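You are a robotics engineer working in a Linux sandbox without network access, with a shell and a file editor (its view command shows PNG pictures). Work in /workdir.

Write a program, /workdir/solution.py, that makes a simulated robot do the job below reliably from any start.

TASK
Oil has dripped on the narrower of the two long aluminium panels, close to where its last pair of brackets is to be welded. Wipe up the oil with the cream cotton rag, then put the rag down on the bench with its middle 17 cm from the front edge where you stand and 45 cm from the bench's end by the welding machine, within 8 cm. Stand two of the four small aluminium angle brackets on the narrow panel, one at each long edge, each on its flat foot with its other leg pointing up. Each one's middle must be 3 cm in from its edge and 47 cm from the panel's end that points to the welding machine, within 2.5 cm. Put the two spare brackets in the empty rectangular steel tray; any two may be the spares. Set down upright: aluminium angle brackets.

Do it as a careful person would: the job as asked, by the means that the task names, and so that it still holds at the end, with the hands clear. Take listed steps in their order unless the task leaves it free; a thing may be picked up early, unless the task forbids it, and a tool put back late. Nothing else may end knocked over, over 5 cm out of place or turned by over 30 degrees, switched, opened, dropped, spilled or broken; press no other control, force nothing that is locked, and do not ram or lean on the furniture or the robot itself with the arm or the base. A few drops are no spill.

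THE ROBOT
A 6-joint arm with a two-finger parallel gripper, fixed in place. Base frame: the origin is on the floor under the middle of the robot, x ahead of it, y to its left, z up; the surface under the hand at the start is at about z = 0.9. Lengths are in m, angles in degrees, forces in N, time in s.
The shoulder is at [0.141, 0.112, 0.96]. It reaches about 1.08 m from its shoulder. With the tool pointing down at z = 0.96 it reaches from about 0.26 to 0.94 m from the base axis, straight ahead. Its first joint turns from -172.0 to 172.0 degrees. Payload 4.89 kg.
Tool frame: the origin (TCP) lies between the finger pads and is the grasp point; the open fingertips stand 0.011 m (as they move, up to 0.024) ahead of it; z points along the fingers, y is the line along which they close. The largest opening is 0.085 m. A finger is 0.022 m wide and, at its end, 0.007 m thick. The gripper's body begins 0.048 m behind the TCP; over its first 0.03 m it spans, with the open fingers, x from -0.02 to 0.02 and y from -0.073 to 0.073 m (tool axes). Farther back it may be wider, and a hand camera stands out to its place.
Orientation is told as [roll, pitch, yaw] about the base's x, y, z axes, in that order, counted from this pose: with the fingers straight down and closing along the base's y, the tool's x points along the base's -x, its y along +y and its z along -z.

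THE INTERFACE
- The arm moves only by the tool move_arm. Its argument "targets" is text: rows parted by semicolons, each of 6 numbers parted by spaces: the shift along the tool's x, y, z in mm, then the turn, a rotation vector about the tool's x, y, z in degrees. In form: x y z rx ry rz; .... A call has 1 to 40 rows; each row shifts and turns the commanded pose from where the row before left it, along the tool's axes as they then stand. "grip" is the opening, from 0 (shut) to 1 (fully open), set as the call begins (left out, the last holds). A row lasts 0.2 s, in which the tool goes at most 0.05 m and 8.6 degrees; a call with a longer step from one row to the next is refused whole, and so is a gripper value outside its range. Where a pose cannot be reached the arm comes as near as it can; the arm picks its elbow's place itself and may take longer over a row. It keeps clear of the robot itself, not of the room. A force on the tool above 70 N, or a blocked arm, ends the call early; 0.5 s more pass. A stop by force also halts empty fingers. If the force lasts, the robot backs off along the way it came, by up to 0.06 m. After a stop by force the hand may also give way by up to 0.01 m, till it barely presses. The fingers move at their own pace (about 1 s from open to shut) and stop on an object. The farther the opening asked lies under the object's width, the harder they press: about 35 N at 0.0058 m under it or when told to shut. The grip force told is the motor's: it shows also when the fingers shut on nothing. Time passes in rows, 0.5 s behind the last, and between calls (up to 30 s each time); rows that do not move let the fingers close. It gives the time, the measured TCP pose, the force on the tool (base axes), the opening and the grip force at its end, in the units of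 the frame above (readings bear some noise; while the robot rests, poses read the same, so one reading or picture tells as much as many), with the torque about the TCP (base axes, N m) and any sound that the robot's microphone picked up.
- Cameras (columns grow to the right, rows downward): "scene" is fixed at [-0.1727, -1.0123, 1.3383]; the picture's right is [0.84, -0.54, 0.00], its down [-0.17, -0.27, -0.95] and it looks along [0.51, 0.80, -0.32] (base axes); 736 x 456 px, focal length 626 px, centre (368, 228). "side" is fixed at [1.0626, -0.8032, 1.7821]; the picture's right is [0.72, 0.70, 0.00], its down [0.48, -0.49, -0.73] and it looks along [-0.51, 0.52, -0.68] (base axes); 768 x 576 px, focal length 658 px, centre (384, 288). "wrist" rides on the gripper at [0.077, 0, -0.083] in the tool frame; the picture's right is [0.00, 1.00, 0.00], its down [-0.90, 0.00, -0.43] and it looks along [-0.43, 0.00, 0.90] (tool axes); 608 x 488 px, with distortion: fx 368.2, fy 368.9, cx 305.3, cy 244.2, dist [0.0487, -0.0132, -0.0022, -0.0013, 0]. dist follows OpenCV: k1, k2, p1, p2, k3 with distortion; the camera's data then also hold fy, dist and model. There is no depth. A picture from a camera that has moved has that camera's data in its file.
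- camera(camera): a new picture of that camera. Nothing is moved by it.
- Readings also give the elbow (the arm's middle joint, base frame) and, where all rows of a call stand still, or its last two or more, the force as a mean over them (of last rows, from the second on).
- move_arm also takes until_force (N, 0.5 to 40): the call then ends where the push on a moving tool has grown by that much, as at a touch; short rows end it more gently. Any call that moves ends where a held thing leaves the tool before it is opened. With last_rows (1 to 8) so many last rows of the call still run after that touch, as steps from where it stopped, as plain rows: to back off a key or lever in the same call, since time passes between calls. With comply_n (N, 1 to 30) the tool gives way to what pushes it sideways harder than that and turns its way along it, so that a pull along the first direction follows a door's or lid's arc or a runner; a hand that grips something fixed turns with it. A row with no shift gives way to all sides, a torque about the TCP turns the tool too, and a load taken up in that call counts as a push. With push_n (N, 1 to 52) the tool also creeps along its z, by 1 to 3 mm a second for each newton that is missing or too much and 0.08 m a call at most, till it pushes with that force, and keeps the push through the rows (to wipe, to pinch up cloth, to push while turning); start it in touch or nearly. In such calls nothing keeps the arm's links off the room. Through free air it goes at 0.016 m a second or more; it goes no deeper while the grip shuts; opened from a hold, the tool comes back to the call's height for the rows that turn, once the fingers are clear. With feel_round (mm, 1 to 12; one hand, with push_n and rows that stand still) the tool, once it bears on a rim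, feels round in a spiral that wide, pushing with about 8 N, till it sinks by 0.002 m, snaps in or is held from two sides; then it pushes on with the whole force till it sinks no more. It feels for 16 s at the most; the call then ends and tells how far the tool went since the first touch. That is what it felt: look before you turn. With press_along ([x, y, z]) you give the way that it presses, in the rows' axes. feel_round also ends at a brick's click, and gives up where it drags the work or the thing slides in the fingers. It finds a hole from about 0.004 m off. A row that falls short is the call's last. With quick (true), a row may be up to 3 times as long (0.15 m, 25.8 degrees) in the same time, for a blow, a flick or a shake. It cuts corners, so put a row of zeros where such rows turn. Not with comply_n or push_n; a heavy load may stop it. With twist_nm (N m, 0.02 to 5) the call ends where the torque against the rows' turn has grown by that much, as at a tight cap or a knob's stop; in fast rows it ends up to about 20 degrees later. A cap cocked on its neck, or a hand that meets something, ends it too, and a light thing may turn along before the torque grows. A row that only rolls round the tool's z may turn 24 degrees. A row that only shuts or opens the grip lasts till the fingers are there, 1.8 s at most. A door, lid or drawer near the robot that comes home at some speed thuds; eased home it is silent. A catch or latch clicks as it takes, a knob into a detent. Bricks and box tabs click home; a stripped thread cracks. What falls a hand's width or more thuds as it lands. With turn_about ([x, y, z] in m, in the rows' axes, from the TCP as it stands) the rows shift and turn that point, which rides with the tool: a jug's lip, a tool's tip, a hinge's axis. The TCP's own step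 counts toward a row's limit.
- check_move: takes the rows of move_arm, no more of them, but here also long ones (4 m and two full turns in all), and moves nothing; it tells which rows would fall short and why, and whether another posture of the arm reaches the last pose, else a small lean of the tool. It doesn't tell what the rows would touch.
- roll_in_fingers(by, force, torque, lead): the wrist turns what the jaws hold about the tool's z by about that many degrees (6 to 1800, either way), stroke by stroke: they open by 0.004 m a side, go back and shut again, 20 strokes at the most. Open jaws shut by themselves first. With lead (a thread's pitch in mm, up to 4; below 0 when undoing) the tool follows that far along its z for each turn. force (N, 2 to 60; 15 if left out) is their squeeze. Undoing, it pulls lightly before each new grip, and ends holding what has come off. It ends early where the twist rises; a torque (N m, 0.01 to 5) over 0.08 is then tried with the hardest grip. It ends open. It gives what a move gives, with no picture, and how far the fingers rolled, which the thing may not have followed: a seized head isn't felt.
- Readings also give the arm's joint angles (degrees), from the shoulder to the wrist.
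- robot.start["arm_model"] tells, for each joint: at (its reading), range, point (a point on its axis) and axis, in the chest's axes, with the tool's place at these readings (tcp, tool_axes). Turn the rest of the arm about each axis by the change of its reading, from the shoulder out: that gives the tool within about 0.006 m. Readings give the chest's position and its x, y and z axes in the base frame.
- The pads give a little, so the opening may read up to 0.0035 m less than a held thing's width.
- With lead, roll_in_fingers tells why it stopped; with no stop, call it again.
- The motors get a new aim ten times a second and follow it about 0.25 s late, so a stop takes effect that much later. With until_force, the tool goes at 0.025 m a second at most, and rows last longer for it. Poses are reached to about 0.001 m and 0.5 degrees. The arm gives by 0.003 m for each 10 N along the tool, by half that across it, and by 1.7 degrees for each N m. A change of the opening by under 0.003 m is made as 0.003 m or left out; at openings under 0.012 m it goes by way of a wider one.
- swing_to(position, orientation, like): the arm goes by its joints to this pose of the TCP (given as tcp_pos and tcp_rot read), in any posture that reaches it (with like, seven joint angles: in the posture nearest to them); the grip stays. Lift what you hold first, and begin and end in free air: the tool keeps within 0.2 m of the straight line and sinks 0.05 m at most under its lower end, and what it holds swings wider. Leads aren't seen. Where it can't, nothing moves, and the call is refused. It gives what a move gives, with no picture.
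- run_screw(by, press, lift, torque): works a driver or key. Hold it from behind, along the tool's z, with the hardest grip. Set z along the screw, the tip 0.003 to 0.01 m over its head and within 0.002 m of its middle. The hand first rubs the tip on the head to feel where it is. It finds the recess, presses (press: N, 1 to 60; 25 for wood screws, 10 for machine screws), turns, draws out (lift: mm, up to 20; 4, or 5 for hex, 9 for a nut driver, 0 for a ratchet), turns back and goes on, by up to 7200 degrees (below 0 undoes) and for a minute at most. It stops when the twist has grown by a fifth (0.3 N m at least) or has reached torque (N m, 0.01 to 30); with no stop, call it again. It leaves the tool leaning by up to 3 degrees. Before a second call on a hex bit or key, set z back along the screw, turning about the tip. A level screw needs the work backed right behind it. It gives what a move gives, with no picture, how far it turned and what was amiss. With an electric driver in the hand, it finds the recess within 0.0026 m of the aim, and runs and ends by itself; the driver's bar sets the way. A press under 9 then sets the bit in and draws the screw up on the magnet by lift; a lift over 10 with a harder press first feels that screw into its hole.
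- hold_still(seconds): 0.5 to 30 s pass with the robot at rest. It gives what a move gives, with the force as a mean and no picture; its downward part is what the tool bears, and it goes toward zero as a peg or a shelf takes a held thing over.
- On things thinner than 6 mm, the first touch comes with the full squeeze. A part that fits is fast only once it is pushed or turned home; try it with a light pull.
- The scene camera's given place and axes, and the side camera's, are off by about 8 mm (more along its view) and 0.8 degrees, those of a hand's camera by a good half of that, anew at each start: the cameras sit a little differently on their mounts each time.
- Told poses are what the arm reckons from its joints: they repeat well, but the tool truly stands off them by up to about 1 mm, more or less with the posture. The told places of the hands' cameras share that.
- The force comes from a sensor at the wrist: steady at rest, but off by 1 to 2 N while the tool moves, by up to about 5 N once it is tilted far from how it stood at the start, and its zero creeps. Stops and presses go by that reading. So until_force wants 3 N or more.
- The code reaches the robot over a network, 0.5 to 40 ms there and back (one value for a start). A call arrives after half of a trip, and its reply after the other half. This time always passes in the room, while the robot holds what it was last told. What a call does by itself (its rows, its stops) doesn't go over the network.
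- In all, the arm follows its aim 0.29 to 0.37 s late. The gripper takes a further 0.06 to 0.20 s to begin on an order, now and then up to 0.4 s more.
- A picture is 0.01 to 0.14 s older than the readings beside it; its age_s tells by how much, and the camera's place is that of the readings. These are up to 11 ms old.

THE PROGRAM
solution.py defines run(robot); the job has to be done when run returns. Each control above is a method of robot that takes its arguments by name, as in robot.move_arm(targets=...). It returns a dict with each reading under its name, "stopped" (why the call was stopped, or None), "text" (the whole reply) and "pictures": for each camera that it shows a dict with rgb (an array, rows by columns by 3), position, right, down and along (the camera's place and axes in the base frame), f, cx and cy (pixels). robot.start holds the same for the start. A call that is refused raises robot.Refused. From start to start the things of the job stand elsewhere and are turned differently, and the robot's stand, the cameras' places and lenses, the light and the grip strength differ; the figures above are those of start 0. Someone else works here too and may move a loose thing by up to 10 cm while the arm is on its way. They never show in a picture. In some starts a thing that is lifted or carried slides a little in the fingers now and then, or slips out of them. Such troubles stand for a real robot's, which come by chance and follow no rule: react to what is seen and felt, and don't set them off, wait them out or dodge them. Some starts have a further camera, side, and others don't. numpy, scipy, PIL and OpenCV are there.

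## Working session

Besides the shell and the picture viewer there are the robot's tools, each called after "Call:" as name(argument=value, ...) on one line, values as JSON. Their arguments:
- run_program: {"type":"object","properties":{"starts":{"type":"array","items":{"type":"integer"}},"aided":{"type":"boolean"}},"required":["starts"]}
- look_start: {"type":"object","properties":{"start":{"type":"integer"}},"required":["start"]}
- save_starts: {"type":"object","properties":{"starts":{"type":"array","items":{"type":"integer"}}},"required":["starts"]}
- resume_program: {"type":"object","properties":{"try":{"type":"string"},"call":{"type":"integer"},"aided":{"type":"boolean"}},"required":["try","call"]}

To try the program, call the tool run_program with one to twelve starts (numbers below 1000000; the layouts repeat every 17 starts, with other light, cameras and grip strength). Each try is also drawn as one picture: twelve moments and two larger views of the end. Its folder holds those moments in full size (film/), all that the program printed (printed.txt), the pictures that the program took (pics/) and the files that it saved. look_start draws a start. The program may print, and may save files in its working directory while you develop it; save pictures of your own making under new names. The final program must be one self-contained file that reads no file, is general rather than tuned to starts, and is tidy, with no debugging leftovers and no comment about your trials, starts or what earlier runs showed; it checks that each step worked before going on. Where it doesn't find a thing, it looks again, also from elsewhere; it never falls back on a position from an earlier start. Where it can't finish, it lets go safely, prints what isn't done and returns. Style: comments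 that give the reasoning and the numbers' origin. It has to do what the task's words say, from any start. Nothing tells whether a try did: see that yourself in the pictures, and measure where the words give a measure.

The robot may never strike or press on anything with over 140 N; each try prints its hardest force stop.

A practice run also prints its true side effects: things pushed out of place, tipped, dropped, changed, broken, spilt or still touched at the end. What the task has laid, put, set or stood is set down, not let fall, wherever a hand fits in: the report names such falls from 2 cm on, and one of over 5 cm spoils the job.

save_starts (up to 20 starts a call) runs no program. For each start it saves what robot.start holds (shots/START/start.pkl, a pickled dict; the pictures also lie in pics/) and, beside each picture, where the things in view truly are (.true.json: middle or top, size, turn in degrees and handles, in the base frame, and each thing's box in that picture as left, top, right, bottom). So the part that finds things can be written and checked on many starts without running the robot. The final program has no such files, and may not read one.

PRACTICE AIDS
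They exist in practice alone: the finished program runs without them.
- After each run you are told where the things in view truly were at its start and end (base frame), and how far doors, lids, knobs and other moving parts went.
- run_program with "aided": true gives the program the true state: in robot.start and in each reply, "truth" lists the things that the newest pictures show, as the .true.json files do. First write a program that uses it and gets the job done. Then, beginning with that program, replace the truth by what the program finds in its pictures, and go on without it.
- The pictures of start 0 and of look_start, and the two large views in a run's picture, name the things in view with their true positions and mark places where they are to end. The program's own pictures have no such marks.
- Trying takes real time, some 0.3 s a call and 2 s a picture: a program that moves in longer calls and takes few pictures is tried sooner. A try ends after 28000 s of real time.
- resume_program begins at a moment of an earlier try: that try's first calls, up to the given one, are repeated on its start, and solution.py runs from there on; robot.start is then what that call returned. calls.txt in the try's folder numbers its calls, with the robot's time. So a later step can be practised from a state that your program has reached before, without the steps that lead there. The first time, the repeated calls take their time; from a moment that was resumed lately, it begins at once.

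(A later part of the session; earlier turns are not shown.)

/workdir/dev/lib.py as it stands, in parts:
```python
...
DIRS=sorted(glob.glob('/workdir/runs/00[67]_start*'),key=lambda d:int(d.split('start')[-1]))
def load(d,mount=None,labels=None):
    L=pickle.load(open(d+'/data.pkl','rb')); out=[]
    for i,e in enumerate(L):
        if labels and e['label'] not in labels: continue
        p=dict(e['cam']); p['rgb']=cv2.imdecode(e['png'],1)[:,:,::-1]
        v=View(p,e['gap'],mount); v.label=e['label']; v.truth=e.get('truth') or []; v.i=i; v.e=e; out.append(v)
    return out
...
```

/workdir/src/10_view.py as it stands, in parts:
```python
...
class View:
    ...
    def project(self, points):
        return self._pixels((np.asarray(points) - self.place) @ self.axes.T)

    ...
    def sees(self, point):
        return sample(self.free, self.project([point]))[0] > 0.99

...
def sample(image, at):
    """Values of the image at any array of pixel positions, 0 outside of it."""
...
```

View /workdir/pics/a.png

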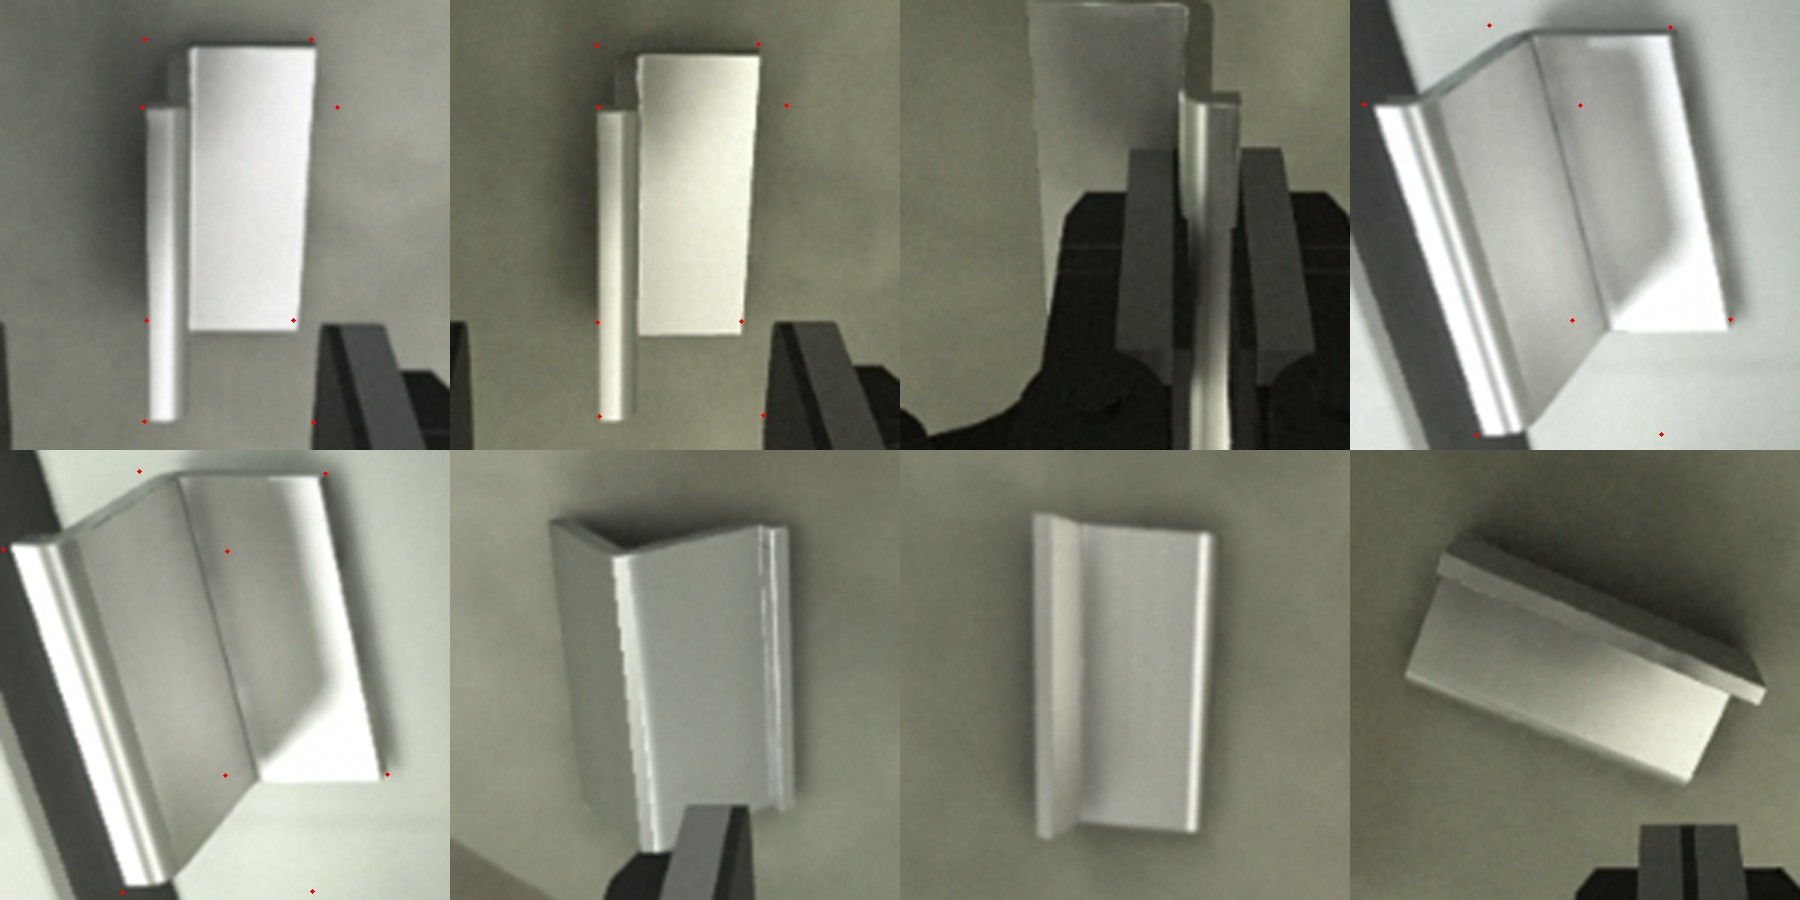

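```bash
cd /workdir; cat > src/30_bracket.py <<'E'
# ---------------------------------------------------------------- brackets

# A bracket's own axes start in the middle of its 50 x 25 x 27 mm box: x runs along it, y toward
# the leg, z up the leg. Foot and leg are 3 mm plates; the leg ends in a round bead of 6 mm.
HALF_LENGTH = 0.025
BEAD = np.array([0.0, 0.0095, 0.0105])
SECTION = np.array([(-0.0125, -0.0135), (0.0095, -0.0135), (0.0095, 0.0075)]
                   + [BEAD[1:] + 0.003 * np.array([np.cos(a), np.sin(a)]) for a in np.radians(range(-60, 181, 30))]
                   + [(0.0065, -0.0105), (-0.0125, -0.0105)])
ROUNDED = np.array([False] * 3 + [True] * 9 + [False] * 2)
CORNERS = np.array([(x, y, z) for x in (-HALF_LENGTH, HALF_LENGTH) for y, z in SECTION])
# The ways in which that shape can rest on a level top, as turns from the upright one.
RESTS = {"upright": Rotation.identity(),
         "on its leg": Rotation.from_euler("x", -82.5, degrees=True),
         "heel up": Rotation.from_euler("x", 130.7, degrees=True),
         "on one end": Rotation.from_euler("y", 90, degrees=True),
         "on the other end": Rotation.from_euler("y", -90, degrees=True)}


def edge_model():
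    """Points on the bracket's edges: place, direction, length, the two faces' normals, roundness."""
    sides = np.roll(SECTION, -1, 0) - SECTION
    lengths = np.linalg.norm(sides, axis=1)
    ways = np.c_[np.zeros(len(sides)), sides / lengths[:, None]]
    normals = np.cross(ways, [1.0, 0, 0])
    rows = []
    for i, corner in enumerate(SECTION):
        for x in np.linspace(-0.9, 0.9, 10) * HALF_LENGTH:
            rows.append([x, *corner, 1, 0, 0, HALF_LENGTH / 5, *normals[i - 1], *normals[i], ROUNDED[i]])
        count = int(np.ceil(lengths[i] / 0.004))
        for end, k in itertools.product((-1, 1), range(count)):
            rows.append([end * HALF_LENGTH, *(corner + sides[i] * (k + 0.5) / count), *ways[i],
                         lengths[i] / count, end, 0, 0, *normals[i], False])
    rows = np.array(rows, float)
    return rows[:, :3], rows[:, 3:6], rows[:, 6], rows[:, 7:10], rows[:, 10:13], rows[:, 13] > 0


EDGES = edge_model()


def visible_edges(eye):
    """Edge points seen from this place in the bracket's axes, with their direction and weight."""
    points, ways, lengths, normal_a, normal_b, rounded = EDGES
    to_eye = eye - points
    to_eye /= np.linalg.norm(to_eye, axis=1, keepdims=True)
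    front_a, front_b = (normal_a * to_eye).sum(1) > 0, (normal_b * to_eye).sum(1) > 0
    outline = front_a != front_b
    # A crease between two faces in view shows less surely than the outline does.
    weight = np.where(outline, 1.0, 0.5 * (front_a & ~rounded))
    weight *= lengths * np.linalg.norm(np.cross(ways, to_eye), axis=1)
    keep = np.flatnonzero(weight > 0)
    x, y, z = (points[keep] + np.arange(0.002, 0.04, 0.002)[:, None, None] * to_eye[keep]).transpose(2, 0, 1)
    in_foot = (abs(y + 0.0015) < 0.0107) & (abs(z + 0.012) < 0.0012)
    in_leg = (abs(y - 0.008) < 0.0012) & (abs(z + 0.0015) < 0.0117)
    in_bead = np.hypot(y - BEAD[1], z - BEAD[2]) < 0.0026
    keep = keep[~((in_foot | in_leg | in_bead) & (abs(x) < HALF_LENGTH)).any(0)]
    return points[keep], ways[keep], weight[keep]


def edge_support(slope, normal):
    """0 to 1: how clearly the picture has an edge across this normal."""
    across = abs(slope[..., 0] * normal[..., 0] + slope[..., 1] * normal[..., 1])
    along = abs(slope[..., 0] * normal[..., 1] - slope[..., 1] * normal[..., 0])
    # The bench's stains and the camera's grain stay under 0.005 a pixel, true edges pass 0.02.
    excess = np.maximum(across - 1.5 * along - 0.003, 0)
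    return excess / (excess + 0.02)


def edge_pixels(view, points, ways):
    """Where edge points fall in the picture, and the edges' normals there."""
    at = view.project(points)
    step = view.project(points + 0.001 * ways) - at
    step /= np.maximum(np.linalg.norm(step, axis=-1, keepdims=True), 1e-9)
    return at, np.stack([step[..., 1], -step[..., 0]], -1)


class Bracket:
    """A bracket's middle and axes, the way it rests, and how well the pictures bear that out."""

    def __init__(self, middle, axes, rest):
        self.middle, self.axes, self.rest = np.array(middle, float), axes, rest
        self.score = self.support = 0.0

    def point(self, own):
        return self.middle + own @ self.axes.T

    @property
    def bottom(self):
        return self.point(CORNERS)[:, 2].min()

    def rate(self, views, middles, axes):
        """Scores a batch of poses close to this one: metres of edge found less those missed."""
        found, total = np.zeros(len(middles)), np.zeros(len(middles))
        for view in views:
            points, ways, weight = visible_edges((view.place - self.middle) @ self.axes)
            turned = axes.transpose(0, 2, 1)
            at, normal = edge_pixels(view, middles[:, None] + points @ turned, ways @ turned)
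            found += edge_support(sample(view.slope, at), normal) @ weight
            total += sample(view.free, at) @ weight
        return found - 0.2 * total, found / np.maximum(total, 0.08)

    def refine(self, views, free=False, step=0.002):
        """Climbs to the best pose nearby: level shifts and yaw alone, or all six ways if free."""
        random = np.random.default_rng(0)
        allowed = np.ones(6) if free else np.array([1, 1, 0, 0, 0, 1])
        for size in step * 0.7 ** np.arange(0, 7, 0.34 if free else 1):
            change = random.normal(size=(100 if free else 50, 6)) * allowed * size
            change[0] = 0
            middles = self.middle + change[:, :3]
            axes = Rotation.from_rotvec(change[:, 3:] / HALF_LENGTH).as_matrix() @ self.axes
            score, support = self.rate(views, middles, axes)
            best = score.argmax()
            self.middle, self.axes, self.score, self.support = middles[best], axes[best], score[best], support[best]
        return self


def rough_fits(views, near, radius, attitudes):
    """The best place within the radius for each attitude (rest, axes, height of the middle)."""
    steps = np.arange(-radius, radius + 1e-6, 0.003)
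    shifts = np.stack(np.meshgrid(steps, steps), -1).reshape(-1, 2)
    angles = np.arange(12) * np.pi / 12
    maps = []
    for view in views:
        centre = np.r_[near[:2], attitudes[0][2]]
        jacobian = (view.project(centre + 0.001 * np.eye(3)[:2]) - view.project(centre)) / 0.001
        # One map for each edge direction, widened so that the raster's steps miss no edge.
        width = 2 * int(round(0.0012 * np.linalg.norm(jacobian, axis=1).max())) + 1
        if not hasattr(view, "edge_maps"):
            view.edge_maps = [edge_support(view.slope, np.array([np.cos(a), np.sin(a)], np.float32)) for a in angles]
        stack = np.array([cv2.dilate(m, np.ones((width, width), np.uint8)) - 0.3 * view.free for m in view.edge_maps])
        maps.append((np.pad(stack, ((0, 0), (200, 200), (200, 200))), np.rint(shifts @ jacobian).astype(int).clip(-199, 199)))
    fits = []
    for rest, axes, z in attitudes:
        middle, score = np.r_[near[:2], z], 0
        for view, (stack, offsets) in zip(views, maps):
            points, ways, weight = visible_edges((view.place - middle) @ axes)
            at, normal = edge_pixels(view, middle + points @ axes.T, ways @ axes.T)
            layer = np.rint(np.arctan2(normal[:, 1], normal[:, 0]) * 12 / np.pi).astype(int) % 12
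            col, row = (np.rint(at).astype(int).clip(0, np.array(view.free.shape[::-1]) - 1) + 200).T
            _, rows, cols = stack.shape
            index = (layer * rows + row) * cols + col
            score = score + stack.ravel()[index + (offsets @ [1, cols])[:, None]] @ weight
        fit = Bracket(middle + np.r_[shifts[score.argmax()], 0], axes, rest)
        fit.score = score.max()
        fits.append(fit)
    return sorted(fits, key=lambda fit: -fit.score)


def resting(levels, rests=RESTS):
    """All attitudes of a bracket at rest on these levels, in steps of 7.5 degrees of yaw."""
    return [(rest, (Rotation.from_euler("z", yaw, degrees=True) * RESTS[rest]).as_matrix(),
             level - RESTS[rest].apply(CORNERS)[:, 2].min())
            for level in levels for rest in rests for yaw in np.arange(0, 360, 7.5)]


def fit_bracket(views, near, radius, levels):
    """The resting bracket near that point which explains the pictures best."""
    tried = []
    for fit in rough_fits(views, near, radius, resting(levels)):
        if not any(abs(fit.middle[2] - z) < 1e-4 and np.trace(fit.axes @ axes.T) > 2.95 for z, axes, _ in tried):
            tried.append((fit.middle[2], fit.axes, fit))
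        if len(tried) == 8:
            break
    return sorted((fit.refine(views) for _, _, fit in tried), key=lambda fit: -fit.score)
E
cat > dev/t_fit.py <<'E'
from lib import *
M=pickle.load(open('mounts.pkl','rb'))
def truth_axes(t):
    return (Rotation.from_euler('z',t['yaw'],degrees=True)*RESTS[{0:'upright',82:'on its leg',130:'heel up'}[t['tilt']]]).as_matrix()
import collections; S=collections.defaultdict(list); rng=np.random.default_rng(0)
for d in DIRS:
    V=load(d,M[d][1]); errs=[]
    for v in V:
        if v.label not in sys.argv[1].split(','): continue
        for t in v.truth:
            if 'bracket' not in t['name'] or t['tilt'] not in (0,82,130): continue
            c=np.array(t['centre'])
            if not all(v.sees(c+o) for o in [[0,0,0],[.02,0,0],[-.02,0,0],[0,.02,0],[0,-.02,0]]): continue
            if v.label in('hover','near') and np.linalg.norm((c-v.e['p'])[:2])>0.03: continue
            lv=0.925 if c[2]>0.93 else 0.903 if c[2]>0.915 else 0.9
            t0=time.time(); F=fit_bracket([v],c+rng.uniform(-.012,.012,3),0.021,[lv]); f=F[0]; t0=time.time()-t0
            ang=np.degrees(Rotation.from_matrix(f.axes@truth_axes(t).T).magnitude()); e=(f.middle-c)*1000
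            alt=max([g.score for g in F if np.trace(g.axes@f.axes.T)<2.8] or [0])
            S[v.label].append((ang,np.linalg.norm(e),f.support,f.score/max(alt,1e-3),t0))
            if ang>10 or f.support<0.35 or t['tilt']: print(d[-7:],v.i,v.label,t['tilt'],f.rest,'ang %.0f'%ang,e.round(1),'sc %.3f alt %.3f sup %.2f'%(f.score,alt,f.support))
            if ang<10: errs.append(e@v.e['R'])
    print(d[-7:],'mean err tool axes',np.mean(errs,0).round(1),np.std(errs,0).round(1))
for k,x in S.items():
    x=np.array(x); print(k,len(x),'bad',(x[:,0]>10).sum(),np.percentile(x,[0,5,50,95],axis=0).round(2).T.tolist())
E
cd dev; time python3 t_fit.py hover,slip,strip,check
```

```text
_start1 mean err tool axes [-0.1  0.5 -0.3] [0.4 0.6 0.4]
_start2 26 slip 82 on its leg ang 1 [-3.4 -6.1  0.2] sc 0.093 alt 0.082 sup 0.61
_start2 mean err tool axes [5.7 0.7 0.3] [1.1 1.4 0.8]
_start3 17 check 0 upright ang 180 [11.4 -9.6  0.5] sc 0.098 alt 0.094 sup 0.61
_start3 34 slip 82 on its leg ang 0 [ 2.1 -0.5  0.2] sc 0.121 alt 0.105 sup 0.77
_start3 mean err tool axes [-1.8  0.3 -0.7] [0.7 0.5 0.3]
_start4 17 check 0 upright ang 180 [  9.8 -11.3   0.5] sc 0.110 alt 0.104 sup 0.62
_start4 mean err tool axes [ 1.  -0.6 -0.1] [0.4 0.6 0.5]
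_start5 mean err tool axes [-0.6  0.4 -0.4] [1.1 0.7 0.4]
_start6 mean err tool axes [-1.1 -0.  -0.4] [0.4 0.6 0.4]
_start7 mean err tool axes [ 1.3  0.5 -0.2] [0.4 0.5 0.4]
_start8 27 slip 82 on its leg ang 0 [0.4 0.4 0.2] sc 0.107 alt 0.091 sup 0.67
_start8 mean err tool axes [-0.8 -0.3 -0.5] [0.5 0.5 0.3]
_start9 17 check 0 upright ang 180 [ 11.4 -10.7   0.5] sc 0.103 alt 0.097 sup 0.62
_start9 mean err tool axes [-0.4 -0.2 -0.4] [0.4 0.9 0.4]
start10 mean err tool axes [ 1.7  1.3 -0. ] [0.5 0.4 0.5]
start11 mean err tool axes [ 0.6 -0.5 -0.2] [0.4 0.5 0.4]
start12 mean err tool axes [-2.1 -1.8 -0.7] [0.6 0.8 0.4]
start13 17 check 0 on its leg ang 179 [-2.6  1.2 -1.8] sc 0.099 alt 0.099 sup 0.62
start13 28 slip 82 on its leg ang 1 [-3.   7.   0.2] sc 0.098 alt 0.089 sup 0.64
start13 mean err tool axes [6.2 0.2 0.5] [1.4 1.5 0.9]
start14 22 check 82 on its leg ang 1 [-0.4  0.3  0.2] sc 0.138 alt 0.124 sup 0.81
start14 22 check 0 on its leg ang 83 [-2.7  2.4 -1.8] sc 0.119 alt 0.098 sup 0.62
start14 mean err tool axes [ 0.   0.3 -0.3] [0.4 0.7 0.4]
start15 17 check 0 upright ang 180 [ 9.1 -8.3  0.5] sc 0.098 alt 0.096 sup 0.57
start15 mean err tool axes [ 0.6 -0.2 -0.3] [0.5 0.4 0.3]
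strip 104 bad 0 [[0.0, 0.04, 0.38, 1.14], [0.56, 0.6, 1.44, 6.46], [0.64, 0.72, 0.78, 0.84], [1.03, 1.11, 1.32, 1.61], [0.1, 0.1, 0.11, 0.13]]
hover 60 bad 0 [[0.01, 0.08, 0.33, 0.89], [0.51, 0.67, 1.35, 6.79], [0.63, 0.71, 0.81, 0.84], [1.27, 1.38, 1.51, 1.82], [0.11, 0.11, 0.12, 0.13]]
check 57 bad 6 [[0.02, 0.04, 0.41, 179.74], [0.52, 0.58, 1.61, 12.81], [0.56, 0.6, 0.7, 0.82], [1.0, 1.02, 1.28, 1.53], [0.1, 0.1, 0.12, 0.13]]
slip 8 bad 0 [[0.16, 0.18, 0.43, 1.65], [0.62, 0.75, 2.19, 7.41], [0.61, 0.62, 0.72, 0.79], [1.11, 1.11, 1.29, 1.56], [0.11, 0.11, 0.12, 0.13]]
real	0m34.034s
user	0m33.406s
sys	0m0.758s
```

```bash
cd /workdir && ls -la . src dev && cat src/00_head.py src/10_view.py
```

```text
.:
total 44
drwxr-xr-x  8 agent agent 4096 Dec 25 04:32 .
drwxr-xr-x 22 root  root  4096 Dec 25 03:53 ..
drwxr-xr-x  2 agent agent 4096 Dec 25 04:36 dev
drwxr-xr-x  2 agent agent 4096 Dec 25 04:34 pics
drwxr-xr-x 21 agent agent 4096 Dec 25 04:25 runs
drwxr-xr-x 19 agent agent 4096 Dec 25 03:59 shots
-rw-r--r--  1 agent agent 6215 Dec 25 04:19 solution.py
drwxr-xr-x  2 agent agent 4096 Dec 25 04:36 src
drwxr-xr-x  3 agent agent 4096 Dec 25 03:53 start0
-rw-r--r--  1 agent agent  905 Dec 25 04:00 tab.py

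dev:
total 40
drwxr-xr-x 2 agent agent 4096 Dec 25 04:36 .
drwxr-xr-x 8 agent agent 4096 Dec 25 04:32 ..
-rw-r--r-- 1 agent agent 2660 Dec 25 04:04 base.py
-rw-r--r-- 1 agent agent 1303 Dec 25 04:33 lib.py
-rw-r--r-- 1 agent agent  560 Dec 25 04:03 mont.py
-rw-r--r-- 1 agent agent 2903 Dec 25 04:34 mounts.pkl
-rw-r--r-- 1 agent agent  638 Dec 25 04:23 show.py
-rw-r--r-- 1 agent agent  908 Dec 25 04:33 t_cal.py
-rw-r--r-- 1 agent agent 1665 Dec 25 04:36 t_fit.py
-rw-r--r-- 1 agent agent 1031 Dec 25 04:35 t_geo.py

src:
total 36
drwxr-xr-x 2 agent agent 4096 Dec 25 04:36 .
drwxr-xr-x 8 agent agent 4096 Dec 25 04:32 ..
-rw-r--r-- 1 agent agent  664 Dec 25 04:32 00_head.py
-rw-r--r-- 1 agent agent 8732 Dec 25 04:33 10_view.py
-rw-r--r-- 1 agent agent 8756 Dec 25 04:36 30_bracket.py
"""Wipes the oil off the narrow panel, puts the rag away and sets out the four angle brackets."""
import itertools

import cv2
import numpy as np
from scipy import ndimage
from scipy.optimize import least_squares, minimize
from scipy.spatial.transform import Rotation

CAMERA_AT = np.array([0.077, 0.0, -0.083])
CAMERA_AXES = np.array([[0, 1, 0], [-0.9025, 0, -0.4308], [-0.4308, 0, 0.9025]])
MOUNT_ERROR = np.array([0.005] * 3 + [np.radians(0.5)] * 3)
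BASE_AXIS = np.array([0.06, 0.0])
BENCH_Z = 0.9


def fingertip(gap):
    """How far the fingertips stand ahead of the TCP: they swing on an arc as they close."""
    return 0.024 - 0.013 * (gap / 0.085) ** 3


# ---------------------------------------------------------------- pictures

class View:
    """One picture of the hand camera, with the geometry to measure in it."""

    def __init__(self, picture, gap, mount=None):
        self.picture, self.gap = picture, gap
        self.rgb = np.asarray(picture["rgb"]).astype(np.float32)
        self.told_place = np.array(picture["position"], float)
        self.told_axes = np.array([picture[k] for k in ("right", "down", "along")], float)
        self.K = np.array([[picture["f"], 0, picture["cx"]],
                           [0, picture.get("fy", picture["f"]), picture["cy"]], [0, 0, 1.0]])
        self.dist = np.array(picture.get("dist", np.zeros(5)), float)
        self.set_mount(np.zeros(6) if mount is None else mount)
        self.free = self._free_of_fingers(0.011 if mount is None else 0.003)
        # The logarithm makes a contrast independent of the light's strength.
        self.tone = np.log(self.rgb.mean(2) + 25)
        smooth = cv2.GaussianBlur(self.tone, (0, 0), 0.9)
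        self.slope = np.dstack([cv2.Sobel(smooth, cv2.CV_32F, *d) / 8 for d in ((1, 0), (0, 1))])
        self.slope *= self.free[..., None]

    def set_mount(self, mount):
        """Corrects the told pose by a shift and a turn, both in the camera's axes."""
        self.shift, self.turn = mount[:3], Rotation.from_rotvec(mount[3:]).as_matrix()
        self.place = self.told_place + self.shift @ self.told_axes
        self.axes = self.turn @ self.told_axes

    def _pixels(self, q):
        depth = np.maximum(q[..., 2], 1e-3)
        # Far outside the picture the lens polynomial would fold back into it.
        x, y = np.clip(q[..., 0] / depth, -1.4, 1.4), np.clip(q[..., 1] / depth, -1.4, 1.4)
        k1, k2, p1, p2, k3 = self.dist
        r = x * x + y * y
        gain = 1 + r * (k1 + r * (k2 + r * k3))
        return np.stack([(x * gain + 2 * p1 * x * y + p2 * (r + 2 * x * x)) * self.K[0, 0] + self.K[0, 2],
                         (y * gain + 2 * p2 * x * y + p1 * (r + 2 * y * y)) * self.K[1, 1] + self.K[1, 2]], -1)

    def _free_of_fingers(self, margin):
        """Mask of the pixels that the gripper cannot cover at this opening."""
        free = np.ones(self.rgb.shape[:2], np.uint8)
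        # Sections of a finger: z along the tool, its half width and its thickness there.
        tip = fingertip(self.gap)
        sections = [(tip + margin / 2, 0.011, 0.007), (tip - 0.01, 0.012, 0.015), (tip - 0.04, 0.014, 0.022),
                    (tip - 0.055, 0.016, 0.06)]
        for side in (-1, 1):
            for pair in zip(sections, sections[1:]):
                corners = np.array([(sign * (half + margin), side * (self.gap / 2 + y), z) for z, half, thick in pair
                                    for sign in (-1, 1) for y in (-margin, thick + margin)])
                outline = self._pixels(((corners - CAMERA_AT) @ CAMERA_AXES.T - self.shift) @ self.turn.T)
                cv2.fillConvexPoly(free, cv2.convexHull(outline.astype(np.int32)), 0)
        free[int(0.9 * len(free)):] = 0
        free[:2] = free[:, :2] = free[:, -2:] = 0
        return free.astype(np.float32)

    def project(self, points):
        return self._pixels((np.asarray(points) - self.place) @ self.axes.T)

    def rays(self, pixels):
        """Directions of these pixels in the camera's axes."""
        flat = cv2.undistortPoints(np.asarray(pixels, float).reshape(-1, 1, 2), self.K, self.dist)
        return np.c_[flat.reshape(-1, 2), np.ones(len(flat))]

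    def on_level(self, rays, z):
        along = rays @ self.axes
        return self.place + along * ((z - self.place[2]) / along[:, 2])[:, None]

    def sees(self, point):
        return sample(self.free, self.project([point]))[0] > 0.99

    def plan(self, grid, z, layer):
        """The layer as it would look from straight above if all lay at height z; NaN where unseen."""
        at = self.project(grid.points(z)).astype(np.float32)
        image = cv2.remap(layer, at, None, cv2.INTER_LINEAR)
        image[cv2.remap(self.free, at, None, cv2.INTER_LINEAR) < 0.99] = np.nan
        return image


def sample(image, at):
    """Values of the image at any array of pixel positions, 0 outside of it."""
    flat = at.reshape(-1, 2).astype(np.float32)
    # OpenCV takes the positions as a picture, whose sides must stay short.
    padded = np.zeros((-(-len(flat) // 1024), 1024, 2), np.float32)
    padded.reshape(-1, 2)[:len(flat)] = flat
    values = cv2.remap(image, padded, None, cv2.INTER_LINEAR)
    return values.reshape((-1,) + image.shape[2:])[:len(flat)].reshape(at.shape[:-1] + image.shape[2:])


class Frame:
    """Level axes: u and v from an origin in the base frame. They may be left-handed."""

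    def __init__(self, origin=(0, 0), axes=np.eye(2)):
        self.origin, self.axes = np.array(origin, float), np.array(axes, float)

    def world(self, u, v, z):
        u, v, z = np.broadcast_arrays(u, v, z)
        xy = self.origin + np.stack([u, v], -1) @ self.axes
        return np.concatenate([xy, z[..., None]], -1)

    def local(self, point):
        return (np.asarray(point)[..., :2] - self.origin) @ self.axes.T

    @property
    def yaw(self):
        return np.degrees(np.arctan2(self.axes[0, 1], self.axes[0, 0]))


class Grid:
    """A raster in a frame: columns run along u, rows along v."""

    def __init__(self, frame, u_range, v_range, cell):
        self.frame, self.cell = frame, cell
        self.u, self.v = np.arange(*u_range, cell), np.arange(*v_range, cell)

    def points(self, z):
        return self.frame.world(self.u[None, :], self.v[:, None], z)

    def point(self, column, row, z):
        return self.frame.world(self.u[0] + column * self.cell, self.v[0] + row * self.cell, z)


def blur(image, sigma):
    """Gaussian blur that leaves unseen (NaN) cells out."""
    seen = np.isfinite(image).astype(np.float32)
    total = cv2.GaussianBlur(np.nan_to_num(image), (0, 0), sigma)
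    return np.where(seen > 0, total / np.maximum(cv2.GaussianBlur(seen, (0, 0), sigma), 1e-6), np.nan)


def calibrate_mount(views, level):
    """Finds how the hand camera sits on its mount.

    The bench's stains have to fall on the same spots of its top in all pictures. Patches are
    matched between overlapping pictures, and the shift and turn that make them agree are fitted.
    """
    grid = Grid(Frame(), (-0.5, 1.1), (-1.1, 1.1), 0.002)
    half, reach = 14, 12  # cells: the patch's half size, and how far the mount's error can shift it
    plans = []
    for view in views:
        tone = view.plan(grid, level, view.tone)
        plans.append(blur(tone, 1.0) - blur(tone, 6.0))
    pairs = []
    for i, j in itertools.combinations(range(len(views)), 2):
        both = np.isfinite(plans[i] + plans[j]).astype(np.uint8)
        inside = cv2.erode(both, np.ones((2 * (half + reach) + 1,) * 2, np.uint8), borderValue=0)
        here, there = [], []
        for row, col in 16 * np.argwhere(inside[::16, ::16]):
            patch = plans[i][row - half:row + half + 1, col - half:col + half + 1]
            wide = half + reach
            match = cv2.matchTemplate(plans[j][row - wide:row + wide + 1, col - wide:col + wide + 1],
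                                      patch, cv2.TM_CCOEFF_NORMED)
            r, c = np.unravel_index(match.argmax(), match.shape)
            # Strong contrasts are edges of things that stand above the bench.
            if match[r, c] < 0.6 or patch.std() > 0.04 or not 0 < min(r, c) <= max(r, c) < 2 * reach:
                continue
            here.append(grid.point(col, row, level))
            there.append(grid.point(col - reach + summit(match[r], c), row - reach + summit(match[:, c], r), level))
        if here:
            pairs.append([(views[k], views[k].rays(views[k].project(p))) for k, p in ((i, here), (j, there))])

    def misfit(scaled, tolerance):
        for view in views:
            view.set_mount(scaled * MOUNT_ERROR)
        gaps = np.concatenate([(a.on_level(ra, level) - b.on_level(rb, level))[:, :2] for (a, ra), (b, rb) in pairs])
        # False matches count for no more than a gap of the tolerance.
        gaps /= np.sqrt(1 + (gaps ** 2).sum(1, keepdims=True) / tolerance ** 2)
        return np.r_[gaps.ravel() / 0.001, scaled]

    best = np.zeros(6)
    for tolerance in (0.008, 0.003, 0.0015) if pairs else ():
        best = least_squares(misfit, best, args=(tolerance,)).x
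    return best * MOUNT_ERROR


def summit(values, i):
    """Position of the peak at index i, between the samples."""
    if not 0 < i < len(values) - 1:
        return float(i)
    left, middle, right = values[i - 1:i + 2]
    return i + float(np.clip(0.5 * (right - left) / max(2 * middle - left - right, 1e-9), -0.5, 0.5))
```

```bash
cd /workdir && cat src/30_bracket.py && cat dev/lib.py && cat dev/base.py
```

```text
# ---------------------------------------------------------------- brackets

# A bracket's own axes start in the middle of its 50 x 25 x 27 mm box: x runs along it, y toward
# the leg, z up the leg. Foot and leg are 3 mm plates; the leg ends in a round bead of 6 mm.
HALF_LENGTH = 0.025
BEAD = np.array([0.0, 0.0095, 0.0105])
SECTION = np.array([(-0.0125, -0.0135), (0.0095, -0.0135), (0.0095, 0.0075)]
                   + [BEAD[1:] + 0.003 * np.array([np.cos(a), np.sin(a)]) for a in np.radians(range(-60, 181, 30))]
                   + [(0.0065, -0.0105), (-0.0125, -0.0105)])
ROUNDED = np.array([False] * 3 + [True] * 9 + [False] * 2)
CORNERS = np.array([(x, y, z) for x in (-HALF_LENGTH, HALF_LENGTH) for y, z in SECTION])
# The ways in which that shape can rest on a level top, as turns from the upright one.
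RESTS = {"upright": Rotation.identity(),
         "on its leg": Rotation.from_euler("x", -82.5, degrees=True),
         "heel up": Rotation.from_euler("x", 130.7, degrees=True),
         "on one end": Rotation.from_euler("y", 90, degrees=True),
         "on the other end": Rotation.from_euler("y", -90, degrees=True)}


def edge_model():
    """Points on the bracket's edges: place, direction, length, the two faces' normals, roundness."""
    sides = np.roll(SECTION, -1, 0) - SECTION
    lengths = np.linalg.norm(sides, axis=1)
    ways = np.c_[np.zeros(len(sides)), sides / lengths[:, None]]
    normals = np.cross(ways, [1.0, 0, 0])
    rows = []
    for i, corner in enumerate(SECTION):
        for x in np.linspace(-0.9, 0.9, 10) * HALF_LENGTH:
            rows.append([x, *corner, 1, 0, 0, HALF_LENGTH / 5, *normals[i - 1], *normals[i], ROUNDED[i]])
        count = int(np.ceil(lengths[i] / 0.004))
        for end, k in itertools.product((-1, 1), range(count)):
            rows.append([end * HALF_LENGTH, *(corner + sides[i] * (k + 0.5) / count), *ways[i],
                         lengths[i] / count, end, 0, 0, *normals[i], False])
    rows = np.array(rows, float)
    return rows[:, :3], rows[:, 3:6], rows[:, 6], rows[:, 7:10], rows[:, 10:13], rows[:, 13] > 0


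EDGES = edge_model()


def visible_edges(eye):
    """Edge points seen from this place in the bracket's axes, with their direction and weight."""
    points, ways, lengths, normal_a, normal_b, rounded = EDGES
    to_eye = eye - points
    to_eye /= np.linalg.norm(to_eye, axis=1, keepdims=True)
    front_a, front_b = (normal_a * to_eye).sum(1) > 0, (normal_b * to_eye).sum(1) > 0
    outline = front_a != front_b
    # A crease between two faces in view shows less surely than the outline does.
    weight = np.where(outline, 1.0, 0.5 * (front_a & ~rounded))
    weight *= lengths * np.linalg.norm(np.cross(ways, to_eye), axis=1)
    keep = np.flatnonzero(weight > 0)
    x, y, z = (points[keep] + np.arange(0.002, 0.04, 0.002)[:, None, None] * to_eye[keep]).transpose(2, 0, 1)
    in_foot = (abs(y + 0.0015) < 0.0107) & (abs(z + 0.012) < 0.0012)
    in_leg = (abs(y - 0.008) < 0.0012) & (abs(z + 0.0015) < 0.0117)
    in_bead = np.hypot(y - BEAD[1], z - BEAD[2]) < 0.0026
    keep = keep[~((in_foot | in_leg | in_bead) & (abs(x) < HALF_LENGTH)).any(0)]
    return points[keep], ways[keep], weight[keep]


def edge_support(slope, normal):
    """0 to 1: how clearly the picture has an edge across this normal."""
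    across = abs(slope[..., 0] * normal[..., 0] + slope[..., 1] * normal[..., 1])
    along = abs(slope[..., 0] * normal[..., 1] - slope[..., 1] * normal[..., 0])
    # The bench's stains and the camera's grain stay under 0.005 a pixel, true edges pass 0.02.
    excess = np.maximum(across - 1.5 * along - 0.003, 0)
    return excess / (excess + 0.02)


def edge_pixels(view, points, ways):
    """Where edge points fall in the picture, and the edges' normals there."""
    at = view.project(points)
    step = view.project(points + 0.001 * ways) - at
    step /= np.maximum(np.linalg.norm(step, axis=-1, keepdims=True), 1e-9)
    return at, np.stack([step[..., 1], -step[..., 0]], -1)


class Bracket:
    """A bracket's middle and axes, the way it rests, and how well the pictures bear that out."""

    def __init__(self, middle, axes, rest):
        self.middle, self.axes, self.rest = np.array(middle, float), axes, rest
        self.score = self.support = 0.0

    def point(self, own):
        return self.middle + own @ self.axes.T

    @property
    def bottom(self):
        return self.point(CORNERS)[:, 2].min()

    def rate(self, views, middles, axes):
        """Scores a batch of poses close to this one: metres of edge found less those missed."""
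        found, total = np.zeros(len(middles)), np.zeros(len(middles))
        for view in views:
            points, ways, weight = visible_edges((view.place - self.middle) @ self.axes)
            turned = axes.transpose(0, 2, 1)
            at, normal = edge_pixels(view, middles[:, None] + points @ turned, ways @ turned)
            found += edge_support(sample(view.slope, at), normal) @ weight
            total += sample(view.free, at) @ weight
        return found - 0.2 * total, found / np.maximum(total, 0.08)

    def refine(self, views, free=False, step=0.002):
        """Climbs to the best pose nearby: level shifts and yaw alone, or all six ways if free."""
        random = np.random.default_rng(0)
        allowed = np.ones(6) if free else np.array([1, 1, 0, 0, 0, 1])
        for size in step * 0.7 ** np.arange(0, 7, 0.34 if free else 1):
            change = random.normal(size=(100 if free else 50, 6)) * allowed * size
            change[0] = 0
            middles = self.middle + change[:, :3]
            axes = Rotation.from_rotvec(change[:, 3:] / HALF_LENGTH).as_matrix() @ self.axes
            score, support = self.rate(views, middles, axes)
            best = score.argmax()
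            self.middle, self.axes, self.score, self.support = middles[best], axes[best], score[best], support[best]
        return self


def rough_fits(views, near, radius, attitudes):
    """The best place within the radius for each attitude (rest, axes, height of the middle)."""
    steps = np.arange(-radius, radius + 1e-6, 0.003)
    shifts = np.stack(np.meshgrid(steps, steps), -1).reshape(-1, 2)
    angles = np.arange(12) * np.pi / 12
    maps = []
    for view in views:
        centre = np.r_[near[:2], attitudes[0][2]]
        jacobian = (view.project(centre + 0.001 * np.eye(3)[:2]) - view.project(centre)) / 0.001
        # One map for each edge direction, widened so that the raster's steps miss no edge.
        width = 2 * int(round(0.0012 * np.linalg.norm(jacobian, axis=1).max())) + 1
        if not hasattr(view, "edge_maps"):
            view.edge_maps = [edge_support(view.slope, np.array([np.cos(a), np.sin(a)], np.float32)) for a in angles]
        stack = np.array([cv2.dilate(m, np.ones((width, width), np.uint8)) - 0.3 * view.free for m in view.edge_maps])
        maps.append((np.pad(stack, ((0, 0), (200, 200), (200, 200))), np.rint(shifts @ jacobian).astype(int).clip(-199, 199)))
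    fits = []
    for rest, axes, z in attitudes:
        middle, score = np.r_[near[:2], z], 0
        for view, (stack, offsets) in zip(views, maps):
            points, ways, weight = visible_edges((view.place - middle) @ axes)
            at, normal = edge_pixels(view, middle + points @ axes.T, ways @ axes.T)
            layer = np.rint(np.arctan2(normal[:, 1], normal[:, 0]) * 12 / np.pi).astype(int) % 12
            col, row = (np.rint(at).astype(int).clip(0, np.array(view.free.shape[::-1]) - 1) + 200).T
            _, rows, cols = stack.shape
            index = (layer * rows + row) * cols + col
            score = score + stack.ravel()[index + (offsets @ [1, cols])[:, None]] @ weight
        fit = Bracket(middle + np.r_[shifts[score.argmax()], 0], axes, rest)
        fit.score = score.max()
        fits.append(fit)
    return sorted(fits, key=lambda fit: -fit.score)


def resting(levels, rests=RESTS):
    """All attitudes of a bracket at rest on these levels, in steps of 7.5 degrees of yaw."""
    return [(rest, (Rotation.from_euler("z", yaw, degrees=True) * RESTS[rest]).as_matrix(),
             level - RESTS[rest].apply(CORNERS)[:, 2].min())
            for level in levels for rest in rests for yaw in np.arange(0, 360, 7.5)]


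def fit_bracket(views, near, radius, levels):
    """The resting bracket near that point which explains the pictures best."""
    tried = []
    for fit in rough_fits(views, near, radius, resting(levels)):
        if not any(abs(fit.middle[2] - z) < 1e-4 and np.trace(fit.axes @ axes.T) > 2.95 for z, axes, _ in tried):
            tried.append((fit.middle[2], fit.axes, fit))
        if len(tried) == 8:
            break
    return sorted((fit.refine(views) for _, _, fit in tried), key=lambda fit: -fit.score)
import glob,pickle,cv2,numpy as np,sys,time
exec(''.join(open(f).read() for f in sorted(glob.glob('/workdir/src/*.py'))))
DIRS=sorted(glob.glob('/workdir/runs/00[67]_start*'),key=lambda d:int(d.split('start')[-1]))
def load(d,mount=None,labels=None):
    L=pickle.load(open(d+'/data.pkl','rb')); out=[]
    for i,e in enumerate(L):
        if labels and e['label'] not in labels: continue
        p=dict(e['cam']); p['rgb']=cv2.imdecode(e['png'],1)[:,:,::-1]
        v=View(p,e['gap'],mount); v.label=e['label']; v.truth=e.get('truth') or []; v.i=i; v.e=e; out.append(v)
    return out
def true_frame(d):
    s=int(d.split('start')[-1])%17
    import json
    for f in glob.glob(f'/workdir/shots/{s}/pics/*.true.json'):
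        for t in json.load(open(f))['things']:
            if 'narrow' in t['name']:
                A=np.array([[1,1],[1,-1]])/2**.5
                return Frame(np.array(t['centre'][:2])-1.5*A[0]-0.0755*A[1],A)
def bgr(x): return np.nan_to_num(x)[...,::-1].clip(0,255).astype(np.uint8).copy()
def tile(ims,cols):
    h=max(i.shape[0] for i in ims);w=max(i.shape[1] for i in ims)
    ims=[np.pad(i,((0,h-i.shape[0]),(0,w-i.shape[1]),(0,0))) for i in ims]
    while len(ims)%cols: ims.append(ims[0]*0)
    return np.vstack([np.hstack(ims[i:i+cols]) for i in range(0,len(ims),cols)])
import numpy as np, cv2, time, pickle
from scipy.spatial.transform import Rotation as Rot
R0=np.diag([-1.,1.,-1.])
def tool_R(rpy): return Rot.from_euler('xyz',rpy,degrees=True).as_matrix()@R0
def down(yaw,pitch=0): return Rot.from_euler('ZY',[yaw,pitch],degrees=True).as_matrix()@R0
class Arm:
    def __init__(s,robot):
        s.robot=robot; s.take(robot.start)
    def take(s,r):
        s.last=r; s.p=np.array(r['tcp_pos'],float); s.R=tool_R(r['tcp_rot']); return r
    def rows(s,way,step=0.045,turn=8.):
        p,R=s.p.copy(),s.R.copy(); out=[]
        for q,Q in way:
            q=np.array(q,float); Q=R if Q is None else Q
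            rv=Rot.from_matrix(R.T@Q).as_rotvec()
            n=max(1,int(np.ceil(max(np.linalg.norm(q-p)/step,np.degrees(np.linalg.norm(rv))/turn))))
            d=(q-p)/n; dR=Rot.from_rotvec(rv/n).as_matrix()
            for i in range(n):
                out.append(np.r_[R.T@d*1000,np.degrees(rv/n)]); R=R@dR
            p=q
        return out
    def send(s,rows,**k):
        for i in range(0,len(rows),40):
            t0=time.time()
            r=s.take(s.robot.move_arm(targets='; '.join(' '.join('%.3f'%x for x in w) for w in rows[i:i+40]),**k))
            print('MOVE',k,len(rows),'real %.1f'%(time.time()-t0),'|',' ; '.join(l for l in r['text'].split('\n') if not l.startswith(('chest','elbow','joint'))))
            if r['stopped']: break
        return r
    def go(s,p,R=None,step=0.045,**k): return s.send(s.rows([(p,R)],step),**k)
    def path(s,way,step=0.045,**k): return s.send(s.rows(way,step),**k)
    def still(s,n,**k): return s.send([np.zeros(6)]*n,**k)
    def pic(s,c='wrist'):
        t0=time.time()
        r=s.robot.camera(camera=c); print('PIC',c,'real %.1f'%(time.time()-t0)); s.truth=r.get('truth'); return r['pictures'][c]
CAMP=np.array([0.077,0,-0.083])
class View:
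    def __init__(s,pic):
        s.rgb=np.asarray(pic['rgb']); s.c=np.array(pic['position'],float)
        s.A=np.array([pic['right'],pic['down'],pic['along']],float)
        s.K=np.array([[pic['f'],0,pic['cx']],[0,pic.get('fy',pic['f']),pic['cy']],[0,0,1.]])
        s.dist=np.array(pic.get('dist',np.zeros(5)),float)
    def project(s,P):
        P=np.asarray(P,float); q=(P-s.c)@s.A.T; x=q[...,0]/q[...,2]; y=q[...,1]/q[...,2]
        k1,k2,p1,p2,k3=s.dist; r=x*x+y*y; g=1+r*(k1+r*(k2+r*k3))
        return np.stack([(x*g+2*p1*x*y+p2*(r+2*x*x))*s.K[0,0]+s.K[0,2],(y*g+p1*(r+2*y*y)+2*p2*x*y)*s.K[1,1]+s.K[1,2]],-1)
    def onplane(s,px,z):
        n=cv2.undistortPoints(np.asarray(px,float).reshape(-1,1,2),s.K,s.dist).reshape(-1,2)
        d=np.c_[n,np.ones(len(n))]@s.A
        return s.c+d*((z-s.c[2])/d[:,2])[:,None]
```

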